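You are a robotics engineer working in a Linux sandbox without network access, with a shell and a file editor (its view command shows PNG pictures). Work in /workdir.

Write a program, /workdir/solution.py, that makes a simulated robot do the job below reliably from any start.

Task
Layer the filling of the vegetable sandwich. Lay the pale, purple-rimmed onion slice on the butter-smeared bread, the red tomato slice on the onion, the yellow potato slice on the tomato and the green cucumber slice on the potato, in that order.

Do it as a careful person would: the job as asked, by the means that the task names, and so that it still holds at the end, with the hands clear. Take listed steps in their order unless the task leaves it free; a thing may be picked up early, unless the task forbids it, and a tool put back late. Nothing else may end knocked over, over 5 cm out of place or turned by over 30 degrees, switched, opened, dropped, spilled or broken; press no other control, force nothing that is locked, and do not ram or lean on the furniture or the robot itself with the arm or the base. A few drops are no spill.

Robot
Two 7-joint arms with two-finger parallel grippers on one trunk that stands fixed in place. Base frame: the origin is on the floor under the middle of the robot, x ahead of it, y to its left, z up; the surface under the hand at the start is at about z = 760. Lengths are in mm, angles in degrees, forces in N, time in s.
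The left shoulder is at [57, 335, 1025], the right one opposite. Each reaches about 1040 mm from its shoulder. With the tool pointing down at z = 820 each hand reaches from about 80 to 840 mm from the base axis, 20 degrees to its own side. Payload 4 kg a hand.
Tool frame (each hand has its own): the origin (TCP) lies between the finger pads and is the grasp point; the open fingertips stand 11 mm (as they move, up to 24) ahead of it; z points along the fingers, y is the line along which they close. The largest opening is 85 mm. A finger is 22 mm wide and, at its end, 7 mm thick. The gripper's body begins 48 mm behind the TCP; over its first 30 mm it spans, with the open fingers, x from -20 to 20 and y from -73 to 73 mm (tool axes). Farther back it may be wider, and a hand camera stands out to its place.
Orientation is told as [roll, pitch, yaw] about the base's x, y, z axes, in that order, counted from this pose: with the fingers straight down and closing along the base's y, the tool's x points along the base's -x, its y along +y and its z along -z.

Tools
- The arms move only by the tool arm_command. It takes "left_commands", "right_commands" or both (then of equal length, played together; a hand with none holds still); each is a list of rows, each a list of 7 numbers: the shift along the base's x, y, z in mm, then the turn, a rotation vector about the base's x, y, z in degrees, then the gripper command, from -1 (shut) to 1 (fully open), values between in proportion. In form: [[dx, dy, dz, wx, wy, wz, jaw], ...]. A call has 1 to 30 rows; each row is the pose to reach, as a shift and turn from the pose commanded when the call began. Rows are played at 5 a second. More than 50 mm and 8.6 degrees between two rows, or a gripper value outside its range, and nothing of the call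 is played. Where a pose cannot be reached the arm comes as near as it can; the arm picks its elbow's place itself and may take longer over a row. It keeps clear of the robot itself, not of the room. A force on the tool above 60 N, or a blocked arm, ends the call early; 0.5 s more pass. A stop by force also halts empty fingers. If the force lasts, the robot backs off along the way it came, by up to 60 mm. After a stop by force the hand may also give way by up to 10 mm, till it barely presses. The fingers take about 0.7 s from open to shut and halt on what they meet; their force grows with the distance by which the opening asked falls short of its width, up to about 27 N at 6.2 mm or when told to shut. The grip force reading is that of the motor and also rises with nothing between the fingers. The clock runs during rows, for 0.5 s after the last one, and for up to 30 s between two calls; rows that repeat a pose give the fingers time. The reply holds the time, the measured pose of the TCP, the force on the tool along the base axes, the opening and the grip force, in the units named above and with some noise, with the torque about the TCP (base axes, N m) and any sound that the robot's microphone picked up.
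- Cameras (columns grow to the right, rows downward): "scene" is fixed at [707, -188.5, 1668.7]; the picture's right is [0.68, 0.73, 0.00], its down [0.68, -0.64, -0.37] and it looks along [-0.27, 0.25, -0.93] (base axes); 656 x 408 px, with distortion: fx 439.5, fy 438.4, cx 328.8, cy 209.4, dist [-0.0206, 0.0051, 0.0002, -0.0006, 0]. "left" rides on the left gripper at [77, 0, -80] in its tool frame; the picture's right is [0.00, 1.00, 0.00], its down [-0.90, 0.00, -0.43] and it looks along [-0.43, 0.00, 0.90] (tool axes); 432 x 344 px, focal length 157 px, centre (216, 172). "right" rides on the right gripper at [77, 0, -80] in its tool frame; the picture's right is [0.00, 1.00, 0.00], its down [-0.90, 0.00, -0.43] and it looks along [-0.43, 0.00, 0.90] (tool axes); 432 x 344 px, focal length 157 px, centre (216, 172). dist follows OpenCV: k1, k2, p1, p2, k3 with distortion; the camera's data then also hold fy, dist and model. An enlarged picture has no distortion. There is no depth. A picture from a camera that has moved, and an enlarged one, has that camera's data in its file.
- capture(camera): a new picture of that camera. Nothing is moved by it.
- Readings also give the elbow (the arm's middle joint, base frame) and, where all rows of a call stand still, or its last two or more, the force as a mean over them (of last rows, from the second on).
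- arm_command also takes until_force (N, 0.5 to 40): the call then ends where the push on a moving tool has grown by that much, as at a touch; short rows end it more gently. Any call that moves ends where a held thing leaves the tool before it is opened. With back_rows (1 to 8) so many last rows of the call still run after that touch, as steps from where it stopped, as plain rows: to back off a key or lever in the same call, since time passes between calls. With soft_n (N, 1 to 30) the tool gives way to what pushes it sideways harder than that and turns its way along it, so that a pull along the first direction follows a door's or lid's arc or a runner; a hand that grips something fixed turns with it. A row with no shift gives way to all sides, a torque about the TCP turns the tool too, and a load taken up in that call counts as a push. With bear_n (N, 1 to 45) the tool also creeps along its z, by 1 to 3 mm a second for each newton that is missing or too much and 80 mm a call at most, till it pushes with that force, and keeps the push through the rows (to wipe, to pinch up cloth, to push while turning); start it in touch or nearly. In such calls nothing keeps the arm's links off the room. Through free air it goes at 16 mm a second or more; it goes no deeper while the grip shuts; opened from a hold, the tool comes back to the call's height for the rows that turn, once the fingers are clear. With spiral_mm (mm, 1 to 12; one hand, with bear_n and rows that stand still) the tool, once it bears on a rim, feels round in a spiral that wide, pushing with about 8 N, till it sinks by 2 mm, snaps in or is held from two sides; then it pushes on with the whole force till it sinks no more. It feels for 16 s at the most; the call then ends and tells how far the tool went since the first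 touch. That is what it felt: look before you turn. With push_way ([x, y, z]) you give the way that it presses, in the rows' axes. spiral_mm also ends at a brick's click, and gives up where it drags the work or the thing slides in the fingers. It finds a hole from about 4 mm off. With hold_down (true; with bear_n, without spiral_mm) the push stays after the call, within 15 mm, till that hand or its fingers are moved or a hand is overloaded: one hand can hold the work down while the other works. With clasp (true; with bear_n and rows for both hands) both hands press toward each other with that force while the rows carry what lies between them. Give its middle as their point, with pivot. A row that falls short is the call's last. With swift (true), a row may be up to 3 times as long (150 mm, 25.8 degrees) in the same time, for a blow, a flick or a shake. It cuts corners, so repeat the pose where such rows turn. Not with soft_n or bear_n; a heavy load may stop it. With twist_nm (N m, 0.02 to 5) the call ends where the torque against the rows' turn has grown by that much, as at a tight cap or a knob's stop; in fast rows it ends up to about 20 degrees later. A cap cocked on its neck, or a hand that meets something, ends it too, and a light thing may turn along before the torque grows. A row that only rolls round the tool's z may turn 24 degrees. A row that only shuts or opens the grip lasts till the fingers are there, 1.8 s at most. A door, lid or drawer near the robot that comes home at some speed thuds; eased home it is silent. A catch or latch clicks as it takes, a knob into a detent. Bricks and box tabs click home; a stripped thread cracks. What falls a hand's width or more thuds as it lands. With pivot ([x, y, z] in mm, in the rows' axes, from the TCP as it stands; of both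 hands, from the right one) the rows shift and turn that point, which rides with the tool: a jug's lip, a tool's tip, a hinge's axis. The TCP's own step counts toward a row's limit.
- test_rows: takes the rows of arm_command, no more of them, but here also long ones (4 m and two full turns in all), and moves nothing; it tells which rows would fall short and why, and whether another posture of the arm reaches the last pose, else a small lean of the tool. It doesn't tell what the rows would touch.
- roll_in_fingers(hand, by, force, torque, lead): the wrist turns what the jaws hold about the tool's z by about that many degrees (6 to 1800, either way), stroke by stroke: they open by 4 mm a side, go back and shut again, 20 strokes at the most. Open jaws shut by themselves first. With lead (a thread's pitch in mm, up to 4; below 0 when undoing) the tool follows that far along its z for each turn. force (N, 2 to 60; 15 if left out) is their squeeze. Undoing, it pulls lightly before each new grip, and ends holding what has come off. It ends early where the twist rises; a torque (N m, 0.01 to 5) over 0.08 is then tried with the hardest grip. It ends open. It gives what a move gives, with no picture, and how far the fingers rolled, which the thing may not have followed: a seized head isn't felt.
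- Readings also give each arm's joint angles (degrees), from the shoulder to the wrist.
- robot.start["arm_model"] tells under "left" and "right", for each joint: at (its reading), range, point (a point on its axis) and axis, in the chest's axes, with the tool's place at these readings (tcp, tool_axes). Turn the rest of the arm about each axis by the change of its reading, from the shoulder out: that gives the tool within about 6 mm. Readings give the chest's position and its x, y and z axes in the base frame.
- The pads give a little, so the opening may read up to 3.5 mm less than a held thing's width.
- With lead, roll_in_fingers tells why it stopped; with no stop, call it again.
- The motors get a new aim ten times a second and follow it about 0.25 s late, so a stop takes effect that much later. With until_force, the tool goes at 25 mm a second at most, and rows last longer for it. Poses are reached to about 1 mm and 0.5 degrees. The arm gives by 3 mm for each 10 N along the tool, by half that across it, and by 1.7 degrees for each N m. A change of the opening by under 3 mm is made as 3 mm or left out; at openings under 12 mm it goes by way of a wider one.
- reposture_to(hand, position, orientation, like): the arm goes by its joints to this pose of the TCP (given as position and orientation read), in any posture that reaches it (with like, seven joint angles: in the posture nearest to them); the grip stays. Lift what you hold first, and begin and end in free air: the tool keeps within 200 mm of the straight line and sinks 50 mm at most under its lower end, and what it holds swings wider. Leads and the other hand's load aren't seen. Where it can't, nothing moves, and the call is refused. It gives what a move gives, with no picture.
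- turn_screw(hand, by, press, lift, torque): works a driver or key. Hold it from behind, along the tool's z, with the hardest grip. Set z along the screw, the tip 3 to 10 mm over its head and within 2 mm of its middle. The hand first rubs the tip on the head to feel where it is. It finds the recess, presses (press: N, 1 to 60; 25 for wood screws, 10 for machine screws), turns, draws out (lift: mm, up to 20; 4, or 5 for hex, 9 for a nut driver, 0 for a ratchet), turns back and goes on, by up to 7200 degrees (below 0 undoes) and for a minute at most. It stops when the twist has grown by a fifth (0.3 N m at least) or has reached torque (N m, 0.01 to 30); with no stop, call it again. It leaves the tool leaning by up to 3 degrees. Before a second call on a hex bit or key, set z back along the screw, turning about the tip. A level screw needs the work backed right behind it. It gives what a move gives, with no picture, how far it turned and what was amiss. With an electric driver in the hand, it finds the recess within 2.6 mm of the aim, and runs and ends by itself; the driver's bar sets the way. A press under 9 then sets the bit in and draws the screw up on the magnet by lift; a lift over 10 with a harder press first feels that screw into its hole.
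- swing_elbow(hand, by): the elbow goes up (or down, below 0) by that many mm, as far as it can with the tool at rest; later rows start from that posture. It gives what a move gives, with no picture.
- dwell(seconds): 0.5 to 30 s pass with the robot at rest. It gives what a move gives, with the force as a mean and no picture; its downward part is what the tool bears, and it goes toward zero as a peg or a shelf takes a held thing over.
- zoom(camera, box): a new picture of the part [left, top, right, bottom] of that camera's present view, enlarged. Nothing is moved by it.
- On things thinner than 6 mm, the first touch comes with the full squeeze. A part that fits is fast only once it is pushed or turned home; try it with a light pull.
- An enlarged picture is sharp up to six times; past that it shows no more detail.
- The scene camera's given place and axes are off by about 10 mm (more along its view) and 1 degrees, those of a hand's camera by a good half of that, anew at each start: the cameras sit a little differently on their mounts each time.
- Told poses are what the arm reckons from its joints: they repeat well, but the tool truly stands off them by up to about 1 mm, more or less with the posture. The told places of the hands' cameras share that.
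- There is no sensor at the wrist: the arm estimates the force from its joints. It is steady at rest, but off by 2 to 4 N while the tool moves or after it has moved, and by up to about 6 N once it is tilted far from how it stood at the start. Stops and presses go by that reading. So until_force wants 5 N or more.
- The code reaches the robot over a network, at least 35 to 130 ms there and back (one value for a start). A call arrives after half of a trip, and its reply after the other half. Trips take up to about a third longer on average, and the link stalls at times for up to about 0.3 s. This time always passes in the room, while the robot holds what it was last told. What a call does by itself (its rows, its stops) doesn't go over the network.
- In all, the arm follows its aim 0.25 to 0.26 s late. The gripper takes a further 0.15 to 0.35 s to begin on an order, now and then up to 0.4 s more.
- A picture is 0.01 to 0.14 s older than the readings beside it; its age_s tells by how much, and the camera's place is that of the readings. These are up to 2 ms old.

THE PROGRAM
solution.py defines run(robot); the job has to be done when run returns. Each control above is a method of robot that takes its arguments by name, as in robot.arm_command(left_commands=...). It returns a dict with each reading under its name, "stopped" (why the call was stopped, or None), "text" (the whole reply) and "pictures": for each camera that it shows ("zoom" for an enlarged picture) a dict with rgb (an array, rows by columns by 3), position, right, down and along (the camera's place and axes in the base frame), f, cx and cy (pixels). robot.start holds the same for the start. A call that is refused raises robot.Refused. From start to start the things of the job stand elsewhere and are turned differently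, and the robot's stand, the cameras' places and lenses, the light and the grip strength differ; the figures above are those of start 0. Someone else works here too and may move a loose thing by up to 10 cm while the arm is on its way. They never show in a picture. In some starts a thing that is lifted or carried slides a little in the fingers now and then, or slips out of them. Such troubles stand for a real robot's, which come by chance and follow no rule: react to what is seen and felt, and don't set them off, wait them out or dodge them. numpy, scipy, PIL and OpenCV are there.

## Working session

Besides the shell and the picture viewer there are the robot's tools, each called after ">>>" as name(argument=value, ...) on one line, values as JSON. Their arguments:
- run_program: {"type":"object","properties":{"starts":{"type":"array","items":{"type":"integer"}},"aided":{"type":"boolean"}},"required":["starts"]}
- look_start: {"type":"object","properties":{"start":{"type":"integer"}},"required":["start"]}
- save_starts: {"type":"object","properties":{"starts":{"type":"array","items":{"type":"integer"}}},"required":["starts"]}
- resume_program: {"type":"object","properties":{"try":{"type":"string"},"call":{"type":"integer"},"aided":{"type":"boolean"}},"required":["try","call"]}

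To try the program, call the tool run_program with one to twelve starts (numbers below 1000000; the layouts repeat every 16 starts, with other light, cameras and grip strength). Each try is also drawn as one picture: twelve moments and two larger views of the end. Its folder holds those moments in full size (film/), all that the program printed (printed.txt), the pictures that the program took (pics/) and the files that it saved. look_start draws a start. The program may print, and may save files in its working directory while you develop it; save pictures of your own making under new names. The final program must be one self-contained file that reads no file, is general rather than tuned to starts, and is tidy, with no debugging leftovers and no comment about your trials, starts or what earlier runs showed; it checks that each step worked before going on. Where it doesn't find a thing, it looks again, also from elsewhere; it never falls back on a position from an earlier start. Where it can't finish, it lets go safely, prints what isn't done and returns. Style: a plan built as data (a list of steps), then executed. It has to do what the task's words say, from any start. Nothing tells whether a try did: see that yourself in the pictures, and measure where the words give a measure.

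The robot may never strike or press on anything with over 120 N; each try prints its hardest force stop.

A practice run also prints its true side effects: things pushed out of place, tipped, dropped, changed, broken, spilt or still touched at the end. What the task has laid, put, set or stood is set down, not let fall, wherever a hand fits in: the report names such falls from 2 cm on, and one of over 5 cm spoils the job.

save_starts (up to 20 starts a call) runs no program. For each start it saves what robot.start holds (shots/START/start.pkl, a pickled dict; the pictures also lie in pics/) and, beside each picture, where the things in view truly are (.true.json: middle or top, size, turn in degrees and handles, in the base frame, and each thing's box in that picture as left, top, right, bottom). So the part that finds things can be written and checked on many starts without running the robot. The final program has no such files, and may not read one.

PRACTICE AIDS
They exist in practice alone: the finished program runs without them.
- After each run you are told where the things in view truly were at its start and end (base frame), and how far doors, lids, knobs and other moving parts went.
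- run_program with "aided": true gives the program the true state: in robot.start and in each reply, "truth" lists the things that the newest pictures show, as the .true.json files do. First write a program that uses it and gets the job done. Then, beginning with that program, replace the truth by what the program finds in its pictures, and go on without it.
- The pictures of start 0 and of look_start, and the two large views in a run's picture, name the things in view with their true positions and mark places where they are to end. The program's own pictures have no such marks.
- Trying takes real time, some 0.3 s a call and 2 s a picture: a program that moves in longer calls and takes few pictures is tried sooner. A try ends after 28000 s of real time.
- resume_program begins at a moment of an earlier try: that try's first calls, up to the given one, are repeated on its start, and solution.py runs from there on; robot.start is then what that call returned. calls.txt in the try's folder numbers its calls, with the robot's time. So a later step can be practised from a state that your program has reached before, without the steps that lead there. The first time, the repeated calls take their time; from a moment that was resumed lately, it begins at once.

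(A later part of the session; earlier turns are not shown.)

View /workdir/pics/m0.png

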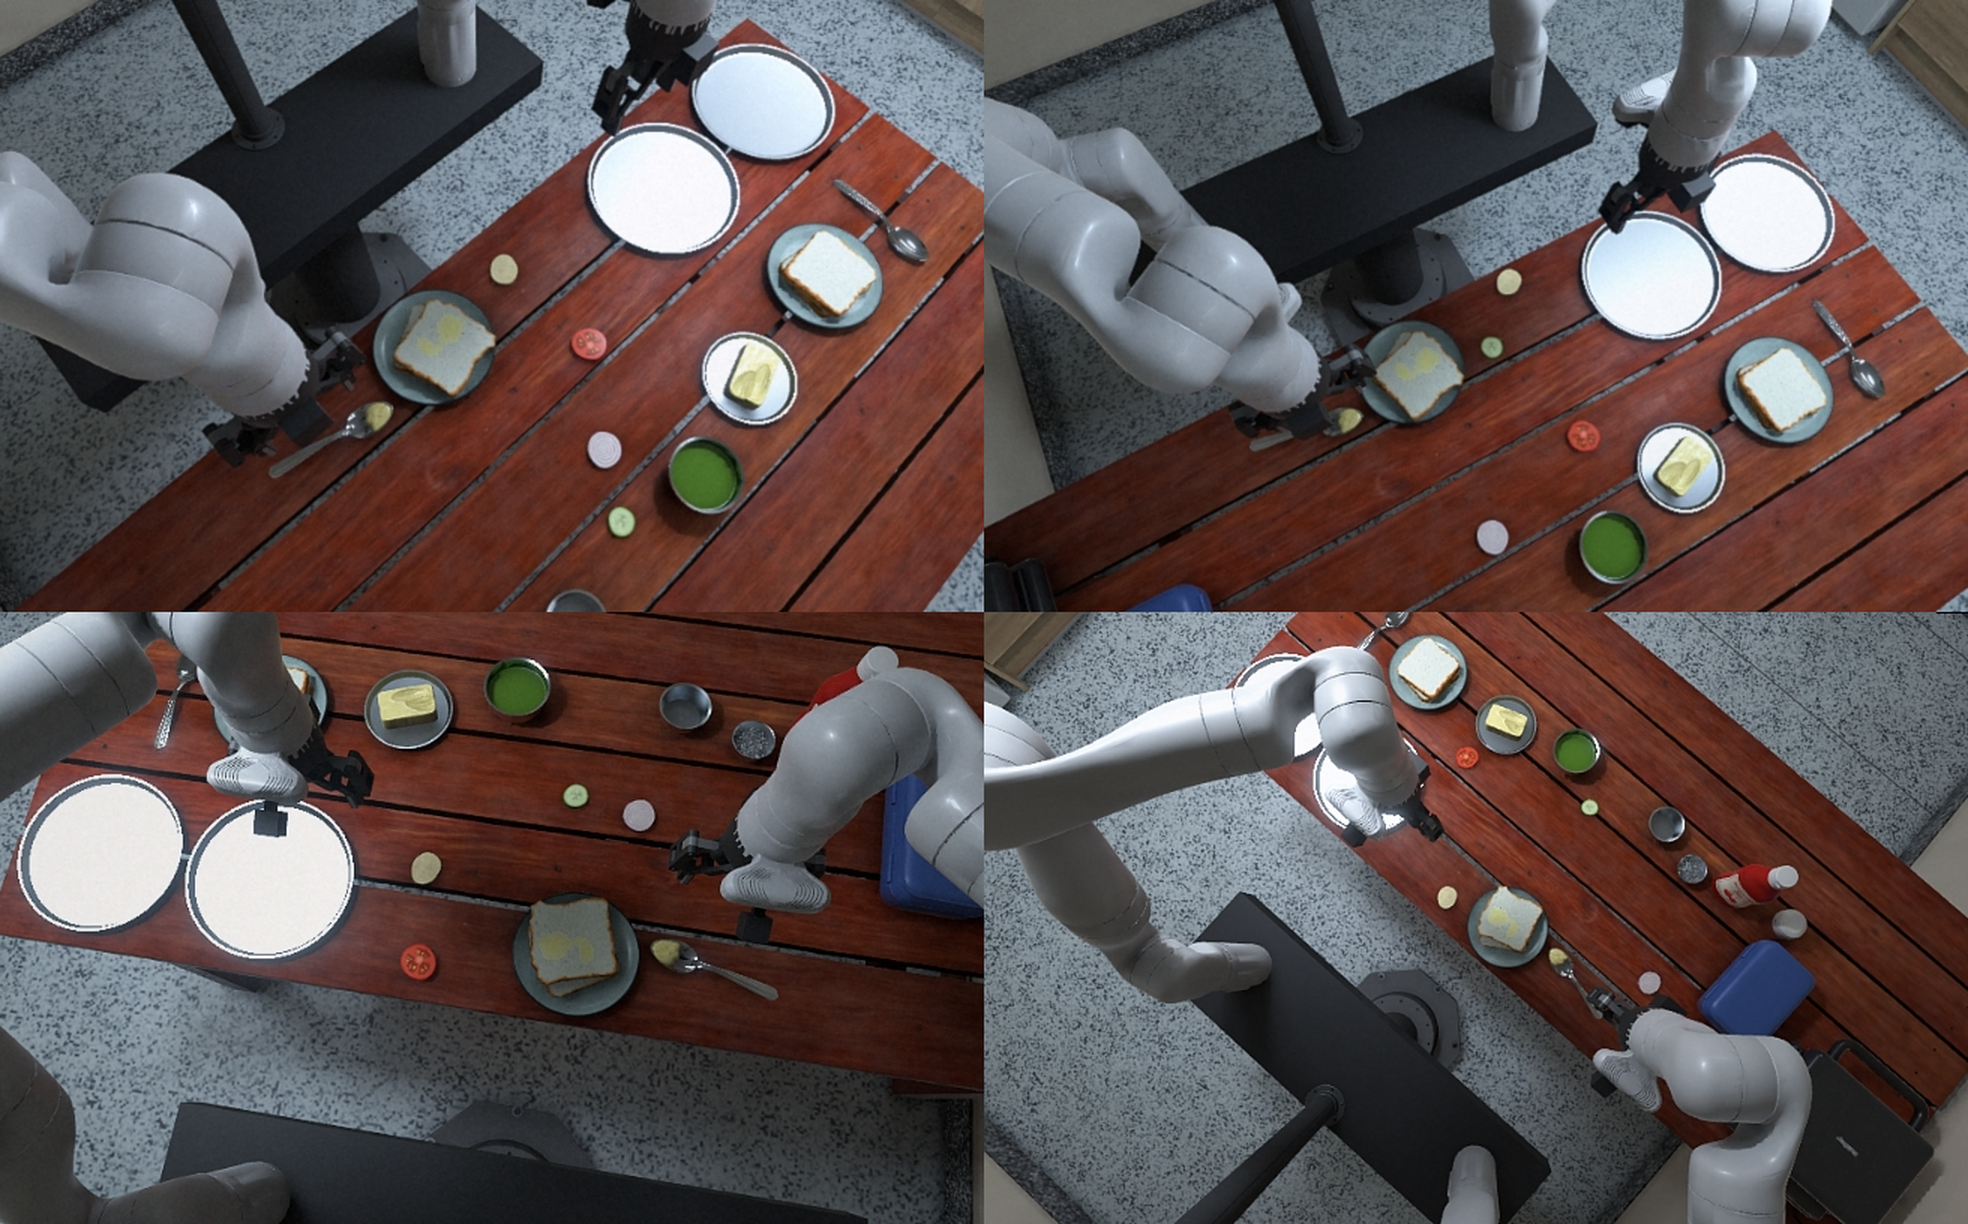

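View /workdir/pics/m1.png

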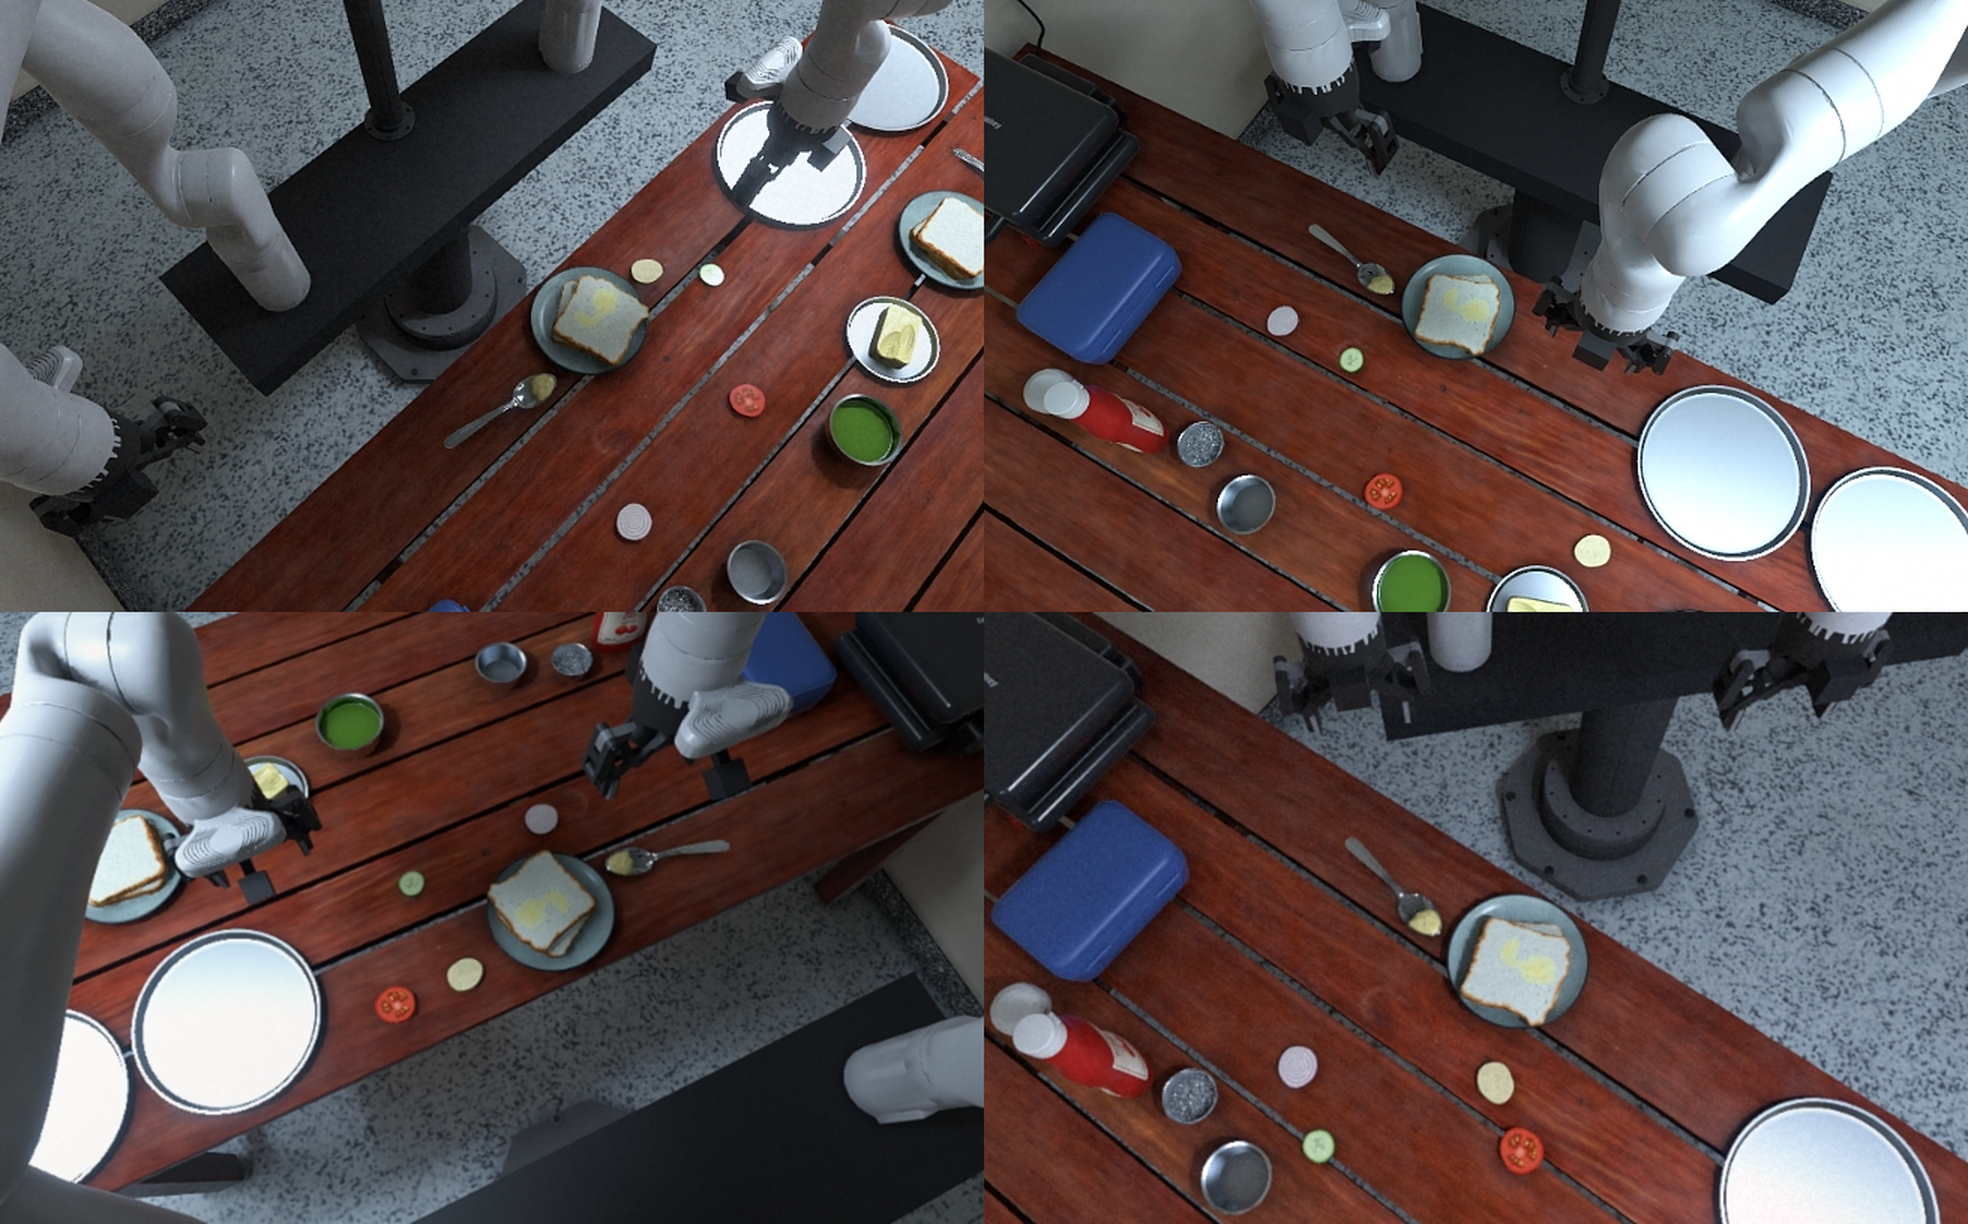

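```bash
cd /workdir; python3 -c "
from PIL import Image
im=Image.new('RGB',(656*3,408*3))
for i in range(8):
    im.paste(Image.open(f'shots/{8+i}/pics/000_scene.png'),((i%3)*656,(i//3)*408))
im.save(f'pics/m2.png')
im=Image.new('RGB',(432*4,344*3))
for i,s in enumerate([0,3,7,8,13,15]):
    im.paste(Image.open(f'shots/{s}/pics/000_right.png'),((i%2)*864,(i//2)*344))
    im.paste(Image.open(f'shots/{s}/pics/000_left.png'),((i%2)*864+432,(i//2)*344))
im.save(f'pics/m3.png')
"
```

```text
(no output)
```

View /workdir/pics/m2.png

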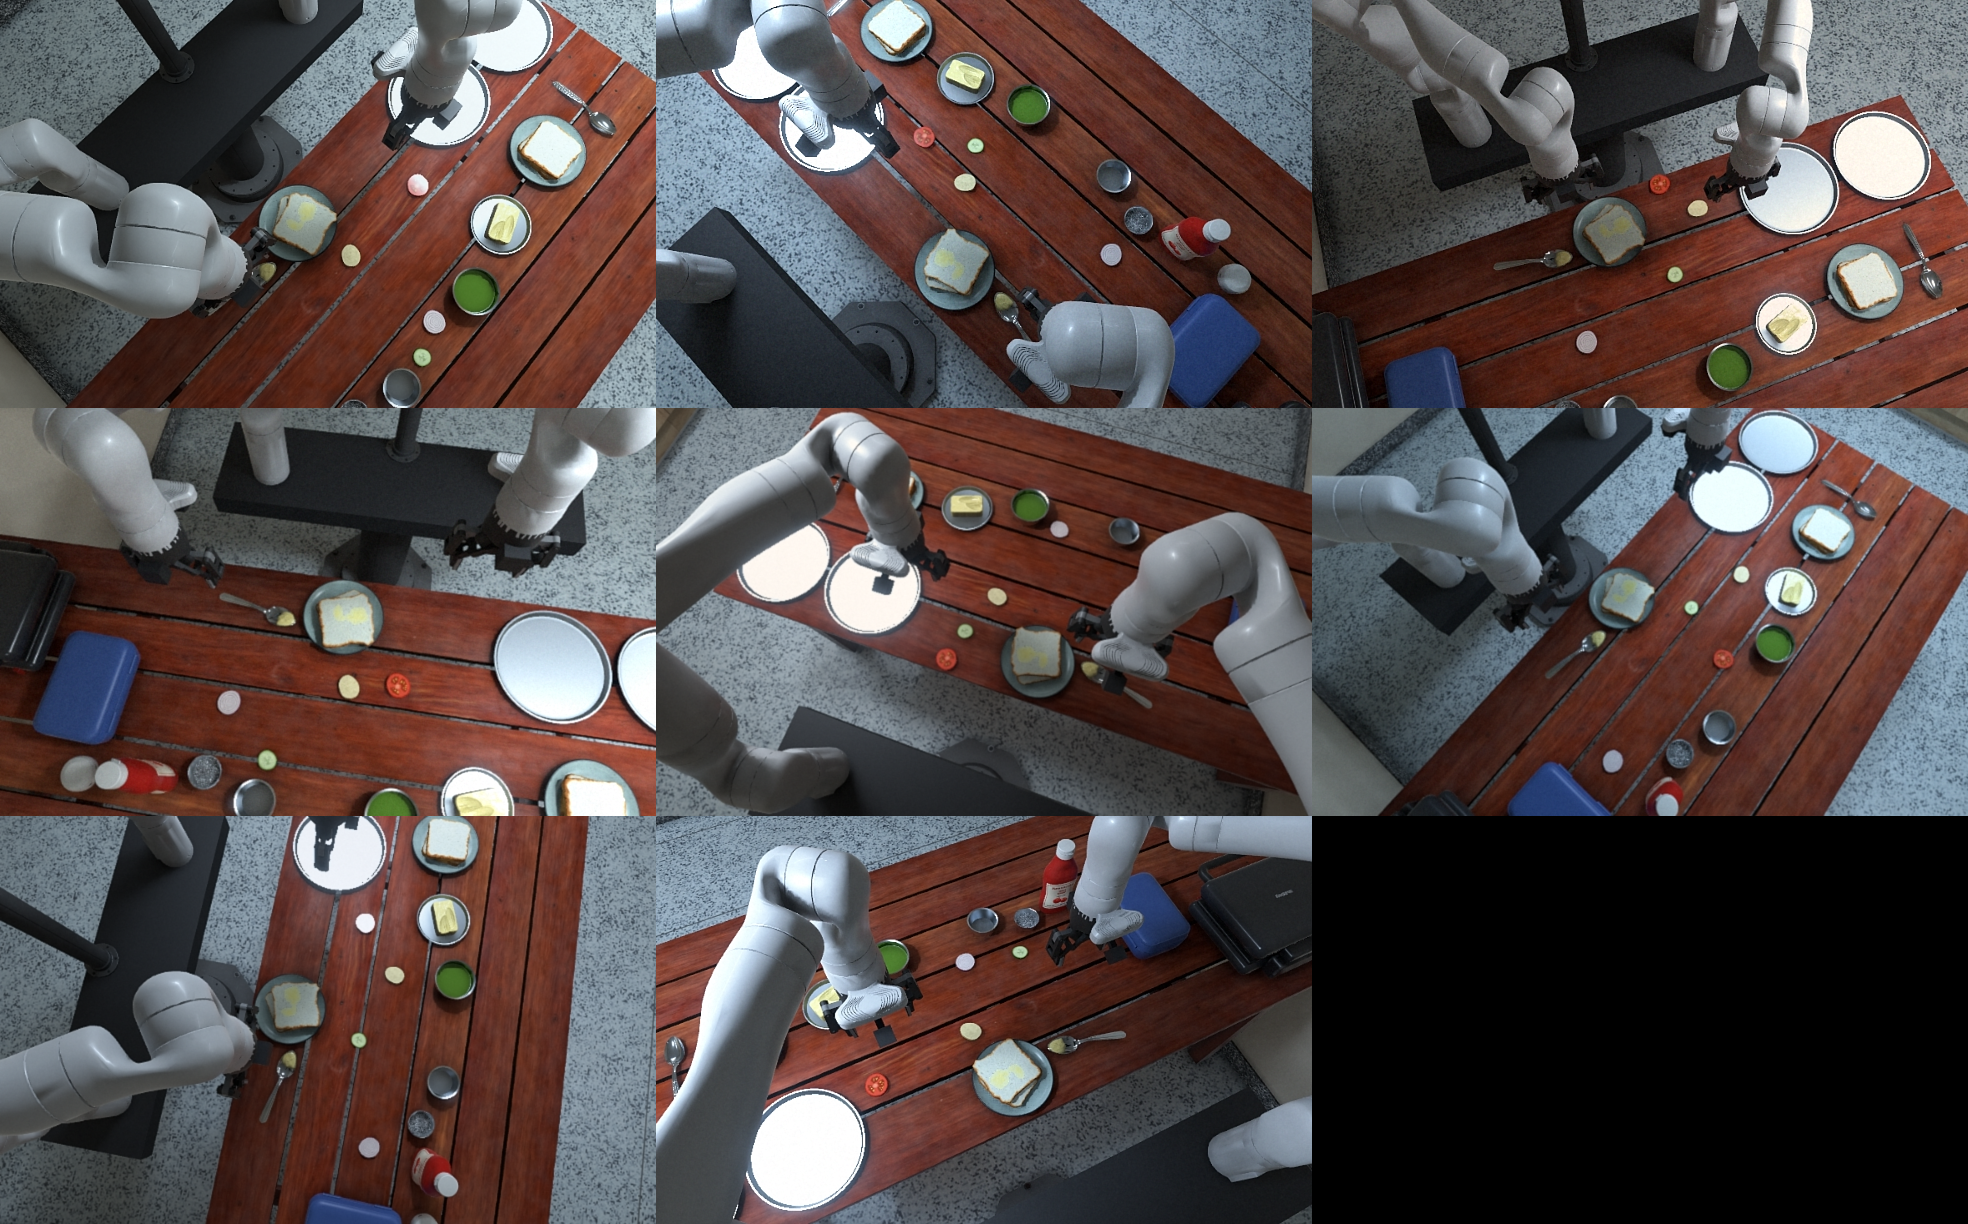

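View /workdir/pics/m3.png

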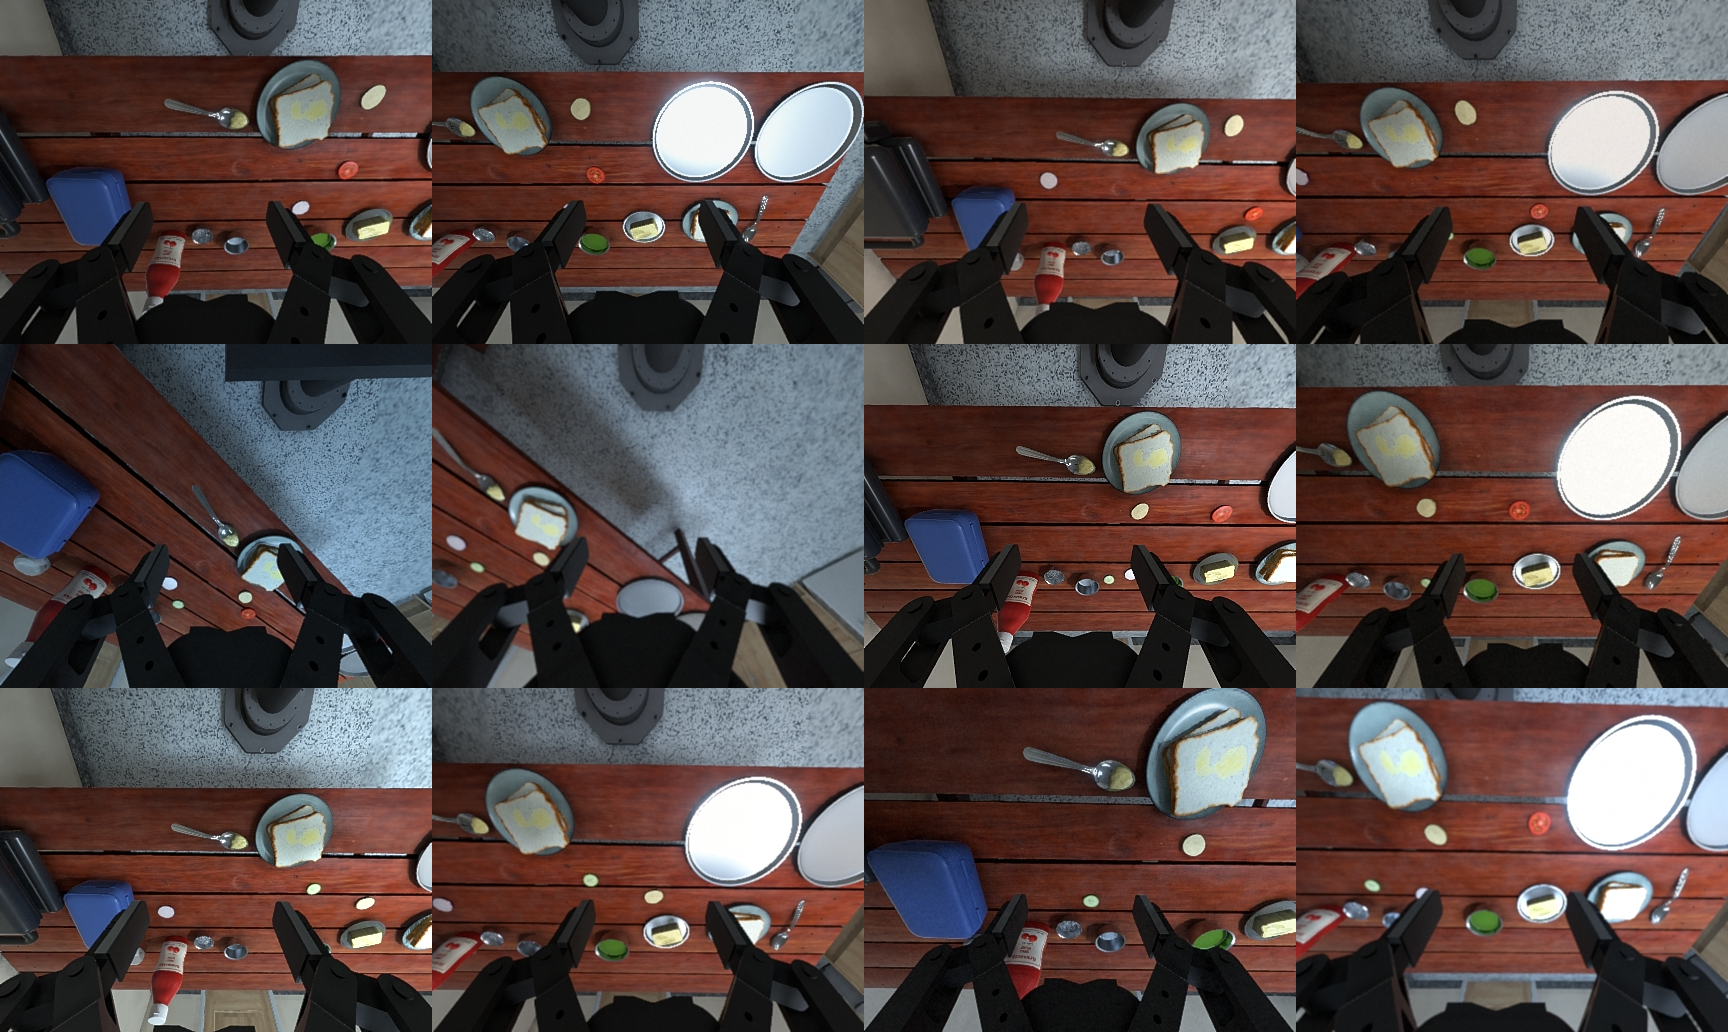

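```bash
mkdir -p /workdir/dev; cd /workdir; cat > dev/base.py <<'E'
import numpy as np, cv2, pickle, time
from scipy.spatial.transform import Rotation as Rot
R0=np.diag([-1.,1.,-1.])
def rz(a): return Rot.from_euler('z',a,degrees=True).as_matrix()
def ry(a): return Rot.from_euler('y',a,degrees=True).as_matrix()
def tip(w): return 11+np.sqrt(57.5**2-(37-(85.4-w)/2)**2)-44
class A:
    def __init__(s,robot):
        s.r=robot; s.last=robot.start; s.jaw={'left':85.,'right':85.}
    def pose(s,h):
        return np.array(s.last[h+'_position']),Rot.from_euler('xyz',s.last[h+'_orientation'],degrees=True).as_matrix()@R0
    def rows(s,h,p=None,R=None,w=None,step=35,hold=0):
        p0,Rc=s.pose(h)
        p=p0 if p is None else np.array(p,float); R=Rc if R is None else R
        if w is not None: s.jaw[h]=w
        rv=Rot.from_matrix(R@Rc.T).as_rotvec(degrees=True)
        n=int(max(1,np.ceil(np.linalg.norm(p-p0)/step),np.ceil(np.linalg.norm(rv)/8)))
        j=float(np.clip(s.jaw[h]/42.5-1,-1,1))
        rows=[[*map(float,(p-p0)*k/n),*map(float,rv*k/n),j] for k in range(1,n+1)]
        return rows+[rows[-1]]*hold
    def move(s,h,p=None,R=None,w=None,step=35,hold=0,tag='',**kw):
        rows=s.rows(h,p,R,w,step,hold)
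        s.last=s.r.arm_command(**{h+'_commands':rows},**kw)
        s.show(h,tag); return s.last
    def show(s,h,tag=''):
        l=s.last
        print(tag,'t',l['time_s'],l[h+'_position'],l[h+'_orientation'],'F',l[h+'_ft_force'],'w',l[h+'_grip_width'],'gf',l[h+'_finger_force'],'q',[round(q) for q in l[h+'_joint angles']],l['stopped'],list(l.get('pictures',{})))
def truth(rep,name):
    for t in rep['truth']:
        if t['name']==name: return t
E
cat > dev/e1.py <<'E'
def run(robot):
    a=A(robot); h='left'
    T=robot.start['truth']
    print(type(T), str(T)[:300])
    p=np.array([424,117,764.])
    a.move(h,p+[0,0,120],R0,tag='hover')
    print(a.last['text'])
    r=robot.capture(camera=h); print(r['text'], {k:v for k,v in r['pictures'][h].items() if k!='rgb'})
    r=robot.zoom(camera=h,box=[160,116,272,228]); print(r['text'], {k:(v if k!='rgb' else v.shape) for k,v in r['pictures']['zoom'].items()})
    # table touches
    q=np.array([520,200,800.])
    for w in (85,60,45):
        a.move(h,q,R0,w,hold=3,tag='pre')
        a.move(h,q-[0,0,40],step=3,until_force=5,tag='touch %d tip %.1f'%(w,tip(w)))
        print(a.last['text'][:300])
        a.last=robot.dwell(seconds=0.5); a.show(h,'dwell')
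        for k in range(3):
            a.move(h,a.pose(h)[0]+[0,0,1],hold=2,tag='up1')
    a.move(h,q+[0,0,30],R0,62)
    a.move(h,p+[0,0,60],R0,62)
    a.move(h,[p[0],p[1],760+tip(44)+1],R0,62,step=10,hold=2,tag='down')
    robot.capture(camera=h)
    for w in (52,49,46,43,40):
        a.move(h,w=w,hold=4,tag='close %d'%w)
    a.move(h,a.pose(h)[0]+[0,0,30],step=10,hold=2,tag='lift')
    robot.capture(camera=h)
    r=robot.zoom(camera=h,box=[156,150,276,270])
    a.move(h,a.pose(h)[0]+[0,0,-30],step=10,hold=2,tag='lower')
    a.move(h,w=60,hold=4,tag='open')
    a.move(h,a.pose(h)[0]+[0,0,100],tag='up')
    print(robot.test_rows(right_commands=a.rows('right',[796,-19,790],R0))['text'])
    print(robot.test_rows(right_commands=a.rows('right',[796,-19,790],rz(20)@ry(-25)@R0)))
E
cat dev/base.py dev/e1.py > solution.py
```

```text
(no output)
```

>>> run_program(starts=[0], aided=true)

```text
start 0: the program ran to its end; ended at 48 s after 38 calls; force stops 0; side effects: none; picture: runs/002_start0/film.png
truly, at the start (base frame, mm): onion slice middle [714.0, 34.0, 764.0], turned -94.0 degrees; butter-smeared bread slice middle [462.0, -33.0, 786.0]; tomato slice middle [595.0, 128.0, 764.0], turned -18.0 degrees; boiled potato slice middle [424.0, 117.0, 764.0], turned -96.0 degrees; cucumber slice middle [796.0, -19.0, 763.0], turned 112.0 degrees; steel butter spoon middle [453.0, -231.0, 766.0], turned 77.0 degrees; bread slice middle [448.0, -38.0, 773.0]; steel plate of salad slices middle [490.0, 405.0, 769.0], turned -90.0 degrees; speckled side plate middle [446.0, -41.0, 769.0], turned -90.0 degrees; tomato ketchup bottle flip lid middle [825.0, -350.0, 960.0], turned to -0.0 degrees (shut 0.0, open 150.0); tomato ketchup bottle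 middle [825.0, -350.0, 858.0], turned -98.0 degrees; tiny steel salt bowl middle [802.0, -255.0, 774.0], turned -90.0 degrees; lunch box lid middle [680.0, -523.0, 827.0], turned to -0.0 degrees (shut 0.0, open 105.0); block of soft butter middle [785.0, 261.0, 777.0]; steel butter dish middle [785.0, 260.0, 767.0], turned -90.0 degrees; small steel dip bowl middle [838.0, -150.0, 778.0], turned -90.0 degrees
truly, at the end (base frame, mm): onion slice middle [714.0, 34.0, 764.0], turned -94.0 degrees; butter-smeared bread slice middle [462.0, -33.0, 786.0]; tomato slice middle [595.0, 128.0, 764.0], turned -18.0 degrees; boiled potato slice middle [424.0, 117.0, 764.0], turned -95.0 degrees; cucumber slice middle [796.0, -19.0, 763.0], turned 112.0 degrees; bread slice middle [448.0, -38.0, 773.0]; speckled side plate middle [446.0, -41.0, 769.0], turned -90.0 degrees; steel butter spoon middle [453.0, -231.0, 766.0], turned 77.0 degrees; steel plate of salad slices middle [490.0, 405.0, 769.0], turned -90.0 degrees; tomato ketchup bottle flip lid middle [825.0, -350.0, 960.0], turned to -0.0 degrees (shut 0.0, open 150.0); block of soft butter middle [785.0, 261.0, 777.0]; tomato ketchup bottle middle [825.0, -350.0, 858.0], turned -98.0 degrees; steel butter dish middle [785.0, 260.0, 767.0], turned -90.0 degrees; tiny steel salt bowl middle [802.0, -255.0, 774.0], turned -90.0 degrees; lunch box lid middle [680.0, -523.0, 827.0], turned to -0.0 degrees (shut 0.0, open 105.0); steel bowl of green chutney middle [828.0, 100.0, 782.0], turned -90.0 degrees
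truly, parts that move: tomato ketchup bottle flip lid turns from 0 (shut) to 150 (open) degrees: -0 at the start, -0 to -0 on the way, -0 at the end; lunch box lid turns from 0 (shut) to 105 (open) degrees: -0 at the start, -0 to -0 on the way, -0 at the end
read slice', 'centre': [462.0, -33.0, 786.0], 'corners': [[523.0, -70.0, 787.0], [501.0, 27.0, 787.0], [400.0, 3.0, 786.0], [427.0, -96.0, 783.0]], 'top_z': 792.0}, {'name': 'tomato slice', 'centre': [595.0, 128.0, 764.0], 'size': [49.0, 50.0, 8.0], 'yaw': -18.0, 'tilt': 0, 'foot_top_z': [760.0, 768.0]}, {'name': 'boiled potato slice', 'centre': [424.0, 117.0, 764.0], 'size': [43.0, 46.0, 8.0], 'yaw': -95.0, 'tilt': 0, 'foot_top_z': [760.0, 768.0]}, {'name': 'cucumber slice', 'centre': [796.0, -19.0, 763.0], 'size': [38.0, 36.0, 6.0], 'yaw': 112.0, 'tilt': 0, 'foot_top_z': [760.0, 766.0]}, {'name': 'bread slice', 'centre': [448.0, -38.0, 773.0], 'corners': [[516.0, -56.0, 769.0], [472.0, 28.0, 775.0], [383.0, -17.0, 775.0], [430.0, -102.0, 776.0]], 'top_z': 779.0}, {'name': 'speckled side plate', 'centre': [446.0, -41.0, 769.0], 'size': [176.0, 176.0, 18.0], 'yaw': -90.0, 'tilt': 0, 'foot_top_z': [760.0, 778.0]}, {'name': 'steel butter spoon', 'centre': [453.0, -231.0, 766.0], 'size': [184.0, 42.0, 22.0], 'yaw': 77.0, 'tilt': 5, 'foot_top_z': [747.0, 786.0]}, {'name': 'steel plate of salad slices', 'centre': [490.0, 405.0, 769.0], 'size': [242.0, 238.0, 18.0], 'yaw': -90.0, 'tilt': 0, 'foot_top_z': [760.0, 778.0]}, {'name': 'tomato ketchup bottle flip lid', 'centre': [825.0, -350.0, 960.0], 'handles': [[803.0, -347.0, 957.0]], 'moves': 'turns', 'axis': [0.14, 0.99, 0.0], 'pivot': [845.0, -353.0, 957.0], 'now': -0.0, 'shut_open': [0.0, 150.0]}, {'name': 'block of soft butter', 'centre': [785.0, 261.0, 777.0], 'corners':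 [[820.0, 230.0, 770.0], [794.0, 305.0, 767.0], [750.0, 290.0, 770.0], [775.0, 215.0, 777.0]], 'top_z': 791.0}, {'name': 'tomato ketchup bottle', 'centre': [825.0, -350.0, 858.0], 'size': [82.0, 52.0, 195.0], 'yaw': -98.0, 'tilt': 0, 'foot_top_z': [760.0, 955.0]}, {'name': 'steel butter dish', 'centre': [785.0, 260.0, 767.0], 'size': [136.0, 134.0, 14.0], 'yaw': -90.0, 'tilt': 0, 'foot_top_z': [760.0, 774.0]}, {'name': 'tiny steel salt bowl', 'centre': [802.0, -255.0, 774.0], 'size': [64.0, 63.0, 29.0], 'yaw': -90.0, 'tilt': 0, 'foot_top_z': [760.0, 789.0]}, {'name': 'lunch box lid', 'centre': [680.0, -523.0, 827.0], 'handles': [[677.0, -592.0, 810.0]], 'moves': 'turns', 'axis': [-1.0, 0.04, 0.0], 'pivot': [682.0, -449.0, 805.0], 'now': -0.0, 'shut_open': [0.0, 105.0]}, {'name': 'steel bowl of green chutney', 'centre': [828.0, 100.0, 782.0], 'size': [100.0, 98.0, 44.0], 'yaw': -90.0, 'tilt': 0, 'foot_top_z': [760.0, 804.0]}], 'pictures': {}}
```

```bash
cd /workdir; cut -c1-330 runs/002_start0/printed.txt | grep -v '^left_\|^right_\|^chest\|^time_s'; ls runs/002_start0 runs/002_start0/pics; cat runs/002_start0/calls.txt | cut -c1-150| head -5
```

```text
<class 'list'> [{'name': 'onion slice', 'centre': [714.0, 34.0, 764.0], 'size': [47.0, 48.0, 7.0], 'yaw': -94.0, 'tilt': 0, 'foot_top_z': [760.0, 767.0]}, {'name': 'butter-smeared bread slice', 'centre': [462.0, -33.0, 786.0], 'corners': [[523.0, -70.0, 787.0], [501.0, 27.0, 787.0], [400.0, 3.0, 786.0], [427.0, -9
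hover t 2.3 [423.5, 117.5, 883.8] [0.1, 0.0, 0.0] F [0.3, 0.7, 1.0] w 85.3 gf 0.0 q [-2, 35, -48, 104, 32, 55, 120] None []
left joints allow a turn about the tool's z of: [90.0, -360.0]
taken {'position': array([347.1, 117.7, 963.8]), 'right': array([0.0018, 1.    , 0.0026]), 'down': array([ 0.9028, -0.0028,  0.4299]), 'along': array([ 0.4299,  0.0016, -0.9028]), 'f': 156.7, 'cx': 216.0, 'cy': 172.0, 'age_s': 0.034}
3.07 times; it has an f, cx and cy of its own {'position': array([347.1, 117.8, 963.8]), 'right': array([0.0018, 1.    , 0.0024]), 'down': array([ 0.9028, -0.0027,  0.4299]), 'along': array([ 0.4299,  0.0013, -0.9028]), 'f': 481.3, 'cx': 216.0, 'cy': 172.0, 'age_s': 0.017, 'rgb': (344, 432, 3)}
pre t 4.6 [520.3, 199.6, 800.0] [0.1, 0.0, 0.0] F [0.9, 0.4, -0.3] w 85.3 gf 0.0 q [-10, 48, -42, 98, 40, 50, 130] None []
touch 85 tip 11.2 t 7.5 [520.1, 199.8, 770.7] [0.0, 0.0, 0.0] F [0.1, -0.3, 1.3] w 85.3 gf 0.2 q [-8, 51, -40, 98, 43, 47, 128] stopped in row 12 (left hand): the force on the tool changed by as much as was asked; the commanded pose now lies on the row's line, as far along as the tool got []
right
dwell t 8.6 [520.2, 199.7, 770.7] [0.0, 0.0, 0.0] F [0.3, -0.5, 0.9] w 85.3 gf 0.0 q [-8, 51, -40, 98, 43, 47, 128] None []
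up1 t 9.7 [520.4, 199.4, 771.8] [0.1, 0.0, 0.0] F [-0.6, 0.1, 1.7] w 85.3 gf 0.0 q [-8, 51, -40, 98, 43, 47, 128] None []
up1 t 10.9 [520.2, 199.4, 773.0] [0.1, 0.0, 0.0] F [-0.1, -0.6, -0.3] w 85.3 gf 0.0 q [-8, 51, -40, 98, 43, 47, 129] None []
up1 t 12.1 [520.3, 199.6, 773.9] [0.1, 0.0, 0.0] F [0.6, 0.1, 0.6] w 85.3 gf 0.0 q [-8, 51, -40, 98, 43, 47, 129] None []
pre t 13.4 [520.3, 200.2, 799.4] [-0.3, 0.0, -0.1] F [-0.2, 1.1, -1.1] w 60.5 gf 0.1 q [-10, 48, -42, 98, 40, 50, 131] None []
touch 60 tip 19.1 t 15.8 [519.5, 200.0, 778.8] [-0.3, 0.1, -0.1] F [0.4, -0.6, 2.1] w 60.5 gf 0.5 q [-9, 50, -40, 98, 42, 48, 129] stopped in row 9 (left hand): the force on the tool changed by as much as was asked; the commanded pose now lies on the row's line, as far along as the tool got []
rig
dwell t 16.8 [519.6, 200.0, 778.9] [-0.3, 0.0, -0.1] F [0.4, -0.6, 1.8] w 60.5 gf 0.3 q [-9, 50, -40, 98, 42, 48, 129] None []
up1 t 18.0 [519.4, 200.1, 780.0] [-0.3, 0.0, -0.1] F [1.8, -1.1, 1.1] w 60.5 gf 0.1 q [-9, 50, -40, 98, 42, 48, 129] None []
up1 t 19.1 [519.8, 200.2, 781.1] [-0.3, 0.0, -0.1] F [1.7, -0.8, 0.4] w 60.5 gf 0.1 q [-9, 50, -41, 98, 42, 48, 129] None []
up1 t 20.3 [519.8, 200.2, 782.1] [-0.3, 0.0, -0.1] F [1.7, 1.9, 0.2] w 60.5 gf 0.0 q [-9, 50, -41, 98, 42, 48, 130] None []
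pre t 21.6 [519.5, 200.3, 800.0] [-0.3, 0.0, -0.1] F [0.3, 0.7, -0.8] w 45.4 gf 0.1 q [-10, 48, -42, 98, 40, 50, 131] None []
touch 45 tip 22.0 t 23.8 [520.1, 199.9, 781.5] [0.1, -0.2, -0.1] F [-0.6, 0.4, 1.2] w 45.4 gf 0.1 q [-9, 50, -40, 98, 42, 48, 129] stopped in row 8 (left hand): the force on the tool changed by as much as was asked; the commanded pose now lies on the row's line, as far along as the tool got []
ri
dwell t 24.9 [520.3, 199.9, 781.5] [0.1, -0.2, -0.1] F [-0.3, 0.1, 0.5] w 45.4 gf 0.1 q [-9, 50, -40, 98, 42, 48, 129] None []
up1 t 26.0 [520.1, 200.0, 782.9] [0.1, -0.2, 0.0] F [1.0, 0.2, -0.1] w 45.4 gf 0.1 q [-9, 50, -40, 98, 42, 48, 129] None []
up1 t 27.2 [520.2, 199.8, 783.9] [0.1, -0.2, 0.0] F [1.9, 0.2, 0.6] w 45.4 gf 0.1 q [-9, 50, -40, 98, 42, 48, 129] None []
up1 t 28.4 [520.2, 200.0, 784.9] [0.1, -0.2, 0.0] F [1.2, 0.2, -1.0] w 45.4 gf 0.1 q [-9, 50, -41, 98, 42, 48, 129] None []
 t 29.8 [520.2, 199.6, 829.7] [0.1, 0.4, -0.1] F [0.1, -0.7, 0.0] w 62.3 gf 0.1 q [-11, 46, -44, 96, 38, 54, 132] None []
 t 31.2 [423.3, 117.9, 824.5] [0.0, -0.3, 0.1] F [0.8, -0.4, 0.1] w 62.3 gf 0.1 q [2, 40, -43, 108, 38, 46, 114] None []
down t 33.1 [423.7, 116.3, 782.7] [-0.1, -0.1, 0.1] F [1.8, -0.1, 0.5] w 62.3 gf 0.0 q [4, 45, -39, 110, 43, 41, 111] None []
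close 52 t 35.1 [423.8, 116.3, 782.8] [-0.1, -0.1, 0.1] F [1.8, -0.2, 0.7] w 52.6 gf 0.0 q [4, 45, -39, 110, 43, 41, 111] None []
close 49 t 36.9 [423.8, 116.3, 782.8] [-0.1, -0.1, 0.1] F [1.7, -0.1, 0.6] w 49.3 gf 0.0 q [4, 45, -39, 110, 43, 41, 111] None []
close 46 t 38.4 [423.8, 116.3, 782.8] [-0.1, -0.1, 0.1] F [1.8, -0.2, 0.6] w 46.4 gf 0.1 q [4, 45, -39, 110, 43, 41, 111] None []
close 43 t 40.3 [423.7, 116.6, 782.3] [-0.1, -0.1, 0.1] F [0.9, -0.8, 0.3] w 43.9 gf 0.7 q [4, 45, -39, 110, 43, 41, 111] stopped in row 5 (left hand): the held thing left the tool; the commanded pose is now the measured one []
close 40 t 41.9 [423.8, 116.6, 782.5] [-0.1, -0.1, 0.1] F [1.0, -0.8, 0.9] w 40.7 gf 2.2 q [4, 45, -39, 110, 43, 41, 111] None []
lift t 43.4 [424.0, 116.6, 812.0] [-0.1, -0.1, 0.1] F [-0.1, -0.2, -0.8] w 40.7 gf 1.6 q [2, 42, -42, 109, 40, 45, 113] None []
lower t 45.1 [423.4, 116.6, 782.4] [-0.1, 0.0, 0.1] F [-0.6, 0.0, 1.7] w 40.7 gf 1.7 q [4, 45, -39, 110, 43, 41, 111] None []
open t 47.0 [423.5, 116.6, 782.4] [-0.1, 0.0, 0.1] F [-0.1, -0.3, 0.6] w 60.8 gf 0.1 q [4, 45, -39, 110, 43, 41, 111] None []
up t 48.2 [423.5, 117.2, 882.3] [-0.1, -0.1, 0.2] F [1.3, 0.4, -0.2] w 60.8 gf 0.0 q [-2, 36, -49, 104, 32, 55, 119] None []
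right hand would fall short: row 11, 12, 13 (row 11: joint 4 at its end (1 is at the shoulder); short by 24.0 mm and 0.0 degrees; no clear posture reaches the last pose from here; it does with the tool turned by [21.0, -21.0, 0.0] degrees about the base axes)
{'stopped': None, 'text': 'every row is in reach', 'every row is in reach': '', 'truth': [{'name': 'onion slice', 'centre': [714.0, 34.0, 764.0], 'size': [47.0, 48.0, 7.0], 'yaw': -94.0, 'tilt': 0, 'foot_top_z': [760.0, 767.0]}, {'name': 'butter-smeared bread slice', 'centre': [462.0, -33.0, 786.0], 'corners': [[523.0, -70.0, 78
runs/002_start0:
calls.txt
film
film.png
pics
printed.txt
solution.py

runs/002_start0/pics:
000_left.json
000_left.png
000_right.json
000_right.png
000_scene.json
000_scene.png
002_left.json
002_left.png
003_zoom.json
003_zoom.png
030_left.json
030_left.png
039_left.json
039_left.png
040_zoom.json
040_zoom.png
1 2.3 s arm_command
2 2.4 s capture
3 2.4 s zoom
4 4.6 s arm_command
5 7.5 s arm_command
```

```bash
cd /workdir; cat > dev/mont.py <<'E'
import sys
from PIL import Image
out,cols,scale=sys.argv[1],int(sys.argv[2]),float(sys.argv[3])
ims=[Image.open(f).convert('RGB') for f in sys.argv[4:]]
w=max(i.width for i in ims);h=max(i.height for i in ims)
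rows=(len(ims)+cols-1)//cols
m=Image.new('RGB',(w*cols,h*rows))
for k,i in enumerate(ims): m.paste(i,((k%cols)*w,(k//cols)*h))
m.resize((int(m.width*scale),int(m.height*scale)),Image.LANCZOS).save(out)
E
cd runs/002_start0/pics; python3 /workdir/dev/mont.py /workdir/pics/a.png 3 1.2 002_left.png 003_zoom.png 030_left.png 039_left.png 040_zoom.png; cat 040_zoom.json; cd /workdir; python3 -c "
import pickle
for s in range(16):
    d=pickle.load(open(f'shots/{s}/start.pkl','rb'))
    from scipy.spatial.transform import Rotation as Rot
    import numpy as np
    o=[]
    for h in ('left','right'):
        p=d['pictures'][h]; R=Rot.from_euler('xyz',d[h+'_orientation'],degrees=True).as_matrix()@np.diag([-1,1,-1])
        o.append((p['f'],(R.T@(p['position']-d[h+'_position'])).round().tolist(),(R.T@p['along']).round(2).tolist(),p.get('dist'),round(d[h+'_orientation'][2]),round(d[h+'_joint angles'][6])))
    print(s,o,d['pictures']['scene']['f'],d['pictures']['scene'].get('dist',[0])[0],d['pictures']['scene'].get('model'))
"
```

```text
{"position": [347.2, 116.6, 891.9], "right": [-0.0006, 1.0, -0.0018], "down": [0.9023, 0.0013, 0.4311], "along": [0.4311, -0.0014, -0.9023], "f": 449.2, "cx": 216.0, "cy": 63.1, "age_s": 0.031}0 [(156.7, [77.0, 0.0, -80.0], [-0.43, -0.0, 0.9], None, 0, 152), (156.7, [77.0, 0.0, -80.0], [-0.43, -0.0, 0.9], None, 0, 141)] 439.5 -0.0206 radial
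1 [(156.7, [77.0, 1.0, -80.0], [-0.43, 0.0, 0.9], None, 0, 150), (156.7, [77.0, -0.0, -79.0], [-0.43, 0.0, 0.9], None, 0, 146)] 386.2 -0.0206 radial
2 [(156.7, [77.0, 1.0, -80.0], [-0.43, -0.0, 0.9], None, 0, 150), (156.7, [77.0, -0.0, -80.0], [-0.43, -0.0, 0.9], None, 0, 142)] 457.7 -0.0206 radial
3 [(156.7, [77.0, -0.0, -80.0], [-0.43, 0.0, 0.9], None, 0, 147), (156.7, [77.0, -0.0, -80.0], [-0.43, 0.0, 0.9], None, 0, 141)] 309.8 -0.0206 radial
4 [(156.7, [76.0, -0.0, -80.0], [-0.43, 0.0, 0.9], None, 0, 143), (156.7, [77.0, 0.0, -80.0], [-0.43, 0.0, 0.9], None, 0, -136)] 462.4 -0.0206 radial
5 [(156.7, [77.0, -1.0, -80.0], [-0.43, -0.0, 0.9], None, 0, 147), (156.7, [77.0, -0.0, -79.0], [-0.43, -0.0, 0.9], None, 0, 140)] 426.4 -0.0206 radial
6 [(156.7, [78.0, -0.0, -80.0], [-0.43, -0.0, 0.9], None, 0, 156), (156.7, [76.0, -0.0, -79.0], [-0.43, -0.0, 0.9], None, 0, 141)] 459.2 -0.0206 radial
7 [(156.7, [76.0, 0.0, -80.0], [-0.43, -0.0, 0.9], None, 0, 135), (156.7, [77.0, 0.0, -80.0], [-0.43, -0.0, 0.9], None, 0, -149)] 512.3 -0.0206 radial
8 [(156.7, [77.0, -0.0, -80.0], [-0.43, 0.0, 0.9], None, 0, 144), (156.7, [77.0, 0.0, -80.0], [-0.43, -0.0, 0.9], None, 0, 143)] 431.2 -0.0206 radial
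9 [(156.7, [77.0, 1.0, -80.0], [-0.43, -0.0, 0.9], None, 0, 150), (156.7, [77.0, -0.0, -80.0], [-0.43, -0.0, 0.9], None, 0, 142)] 452.9 -0.0206 radial
10 [(156.7, [77.0, -1.0, -80.0], [-0.43, 0.0, 0.9], None, 0, 148), (156.7, [77.0, 0.0, -80.0], [-0.43, 0.0, 0.9], None, 0, 141)] 545.3 -0.0206 radial
11 [(156.7, [77.0, 1.0, -80.0], [-0.43, -0.0, 0.9], None, 0, 142), (156.7, [77.0, 0.0, -79.0], [-0.43, -0.0, 0.9], None, 0, -150)] 434.1 -0.0206 radial
12 [(156.7, [78.0, 0.0, -80.0], [-0.43, -0.0, 0.9], None, 0, 158), (156.7, [77.0, -0.0, -80.0], [-0.43, -0.0, 0.9], None, 0, 140)] 400.7 -0.0206 radial
13 [(156.7, [77.0, -1.0, -80.0], [-0.43, -0.0, 0.9], None, 0, 149), (156.7, [77.0, -0.0, -80.0], [-0.43, 0.0, 0.9], None, 0, 139)] 383.9 -0.0206 radial
14 [(156.7, [76.0, 0.0, -80.0], [-0.43, 0.0, 0.9], None, 0, 146), (156.7, [77.0, 0.0, -80.0], [-0.43, 0.0, 0.9], None, 0, 144)] 410.9 -0.0206 radial
15 [(156.7, [77.0, 1.0, -80.0], [-0.43, -0.0, 0.9], None, 0, 145), (156.7, [77.0, -0.0, -80.0], [-0.43, -0.0, 0.9], None, 0, 140)] 452.8 -0.0206 radial
```

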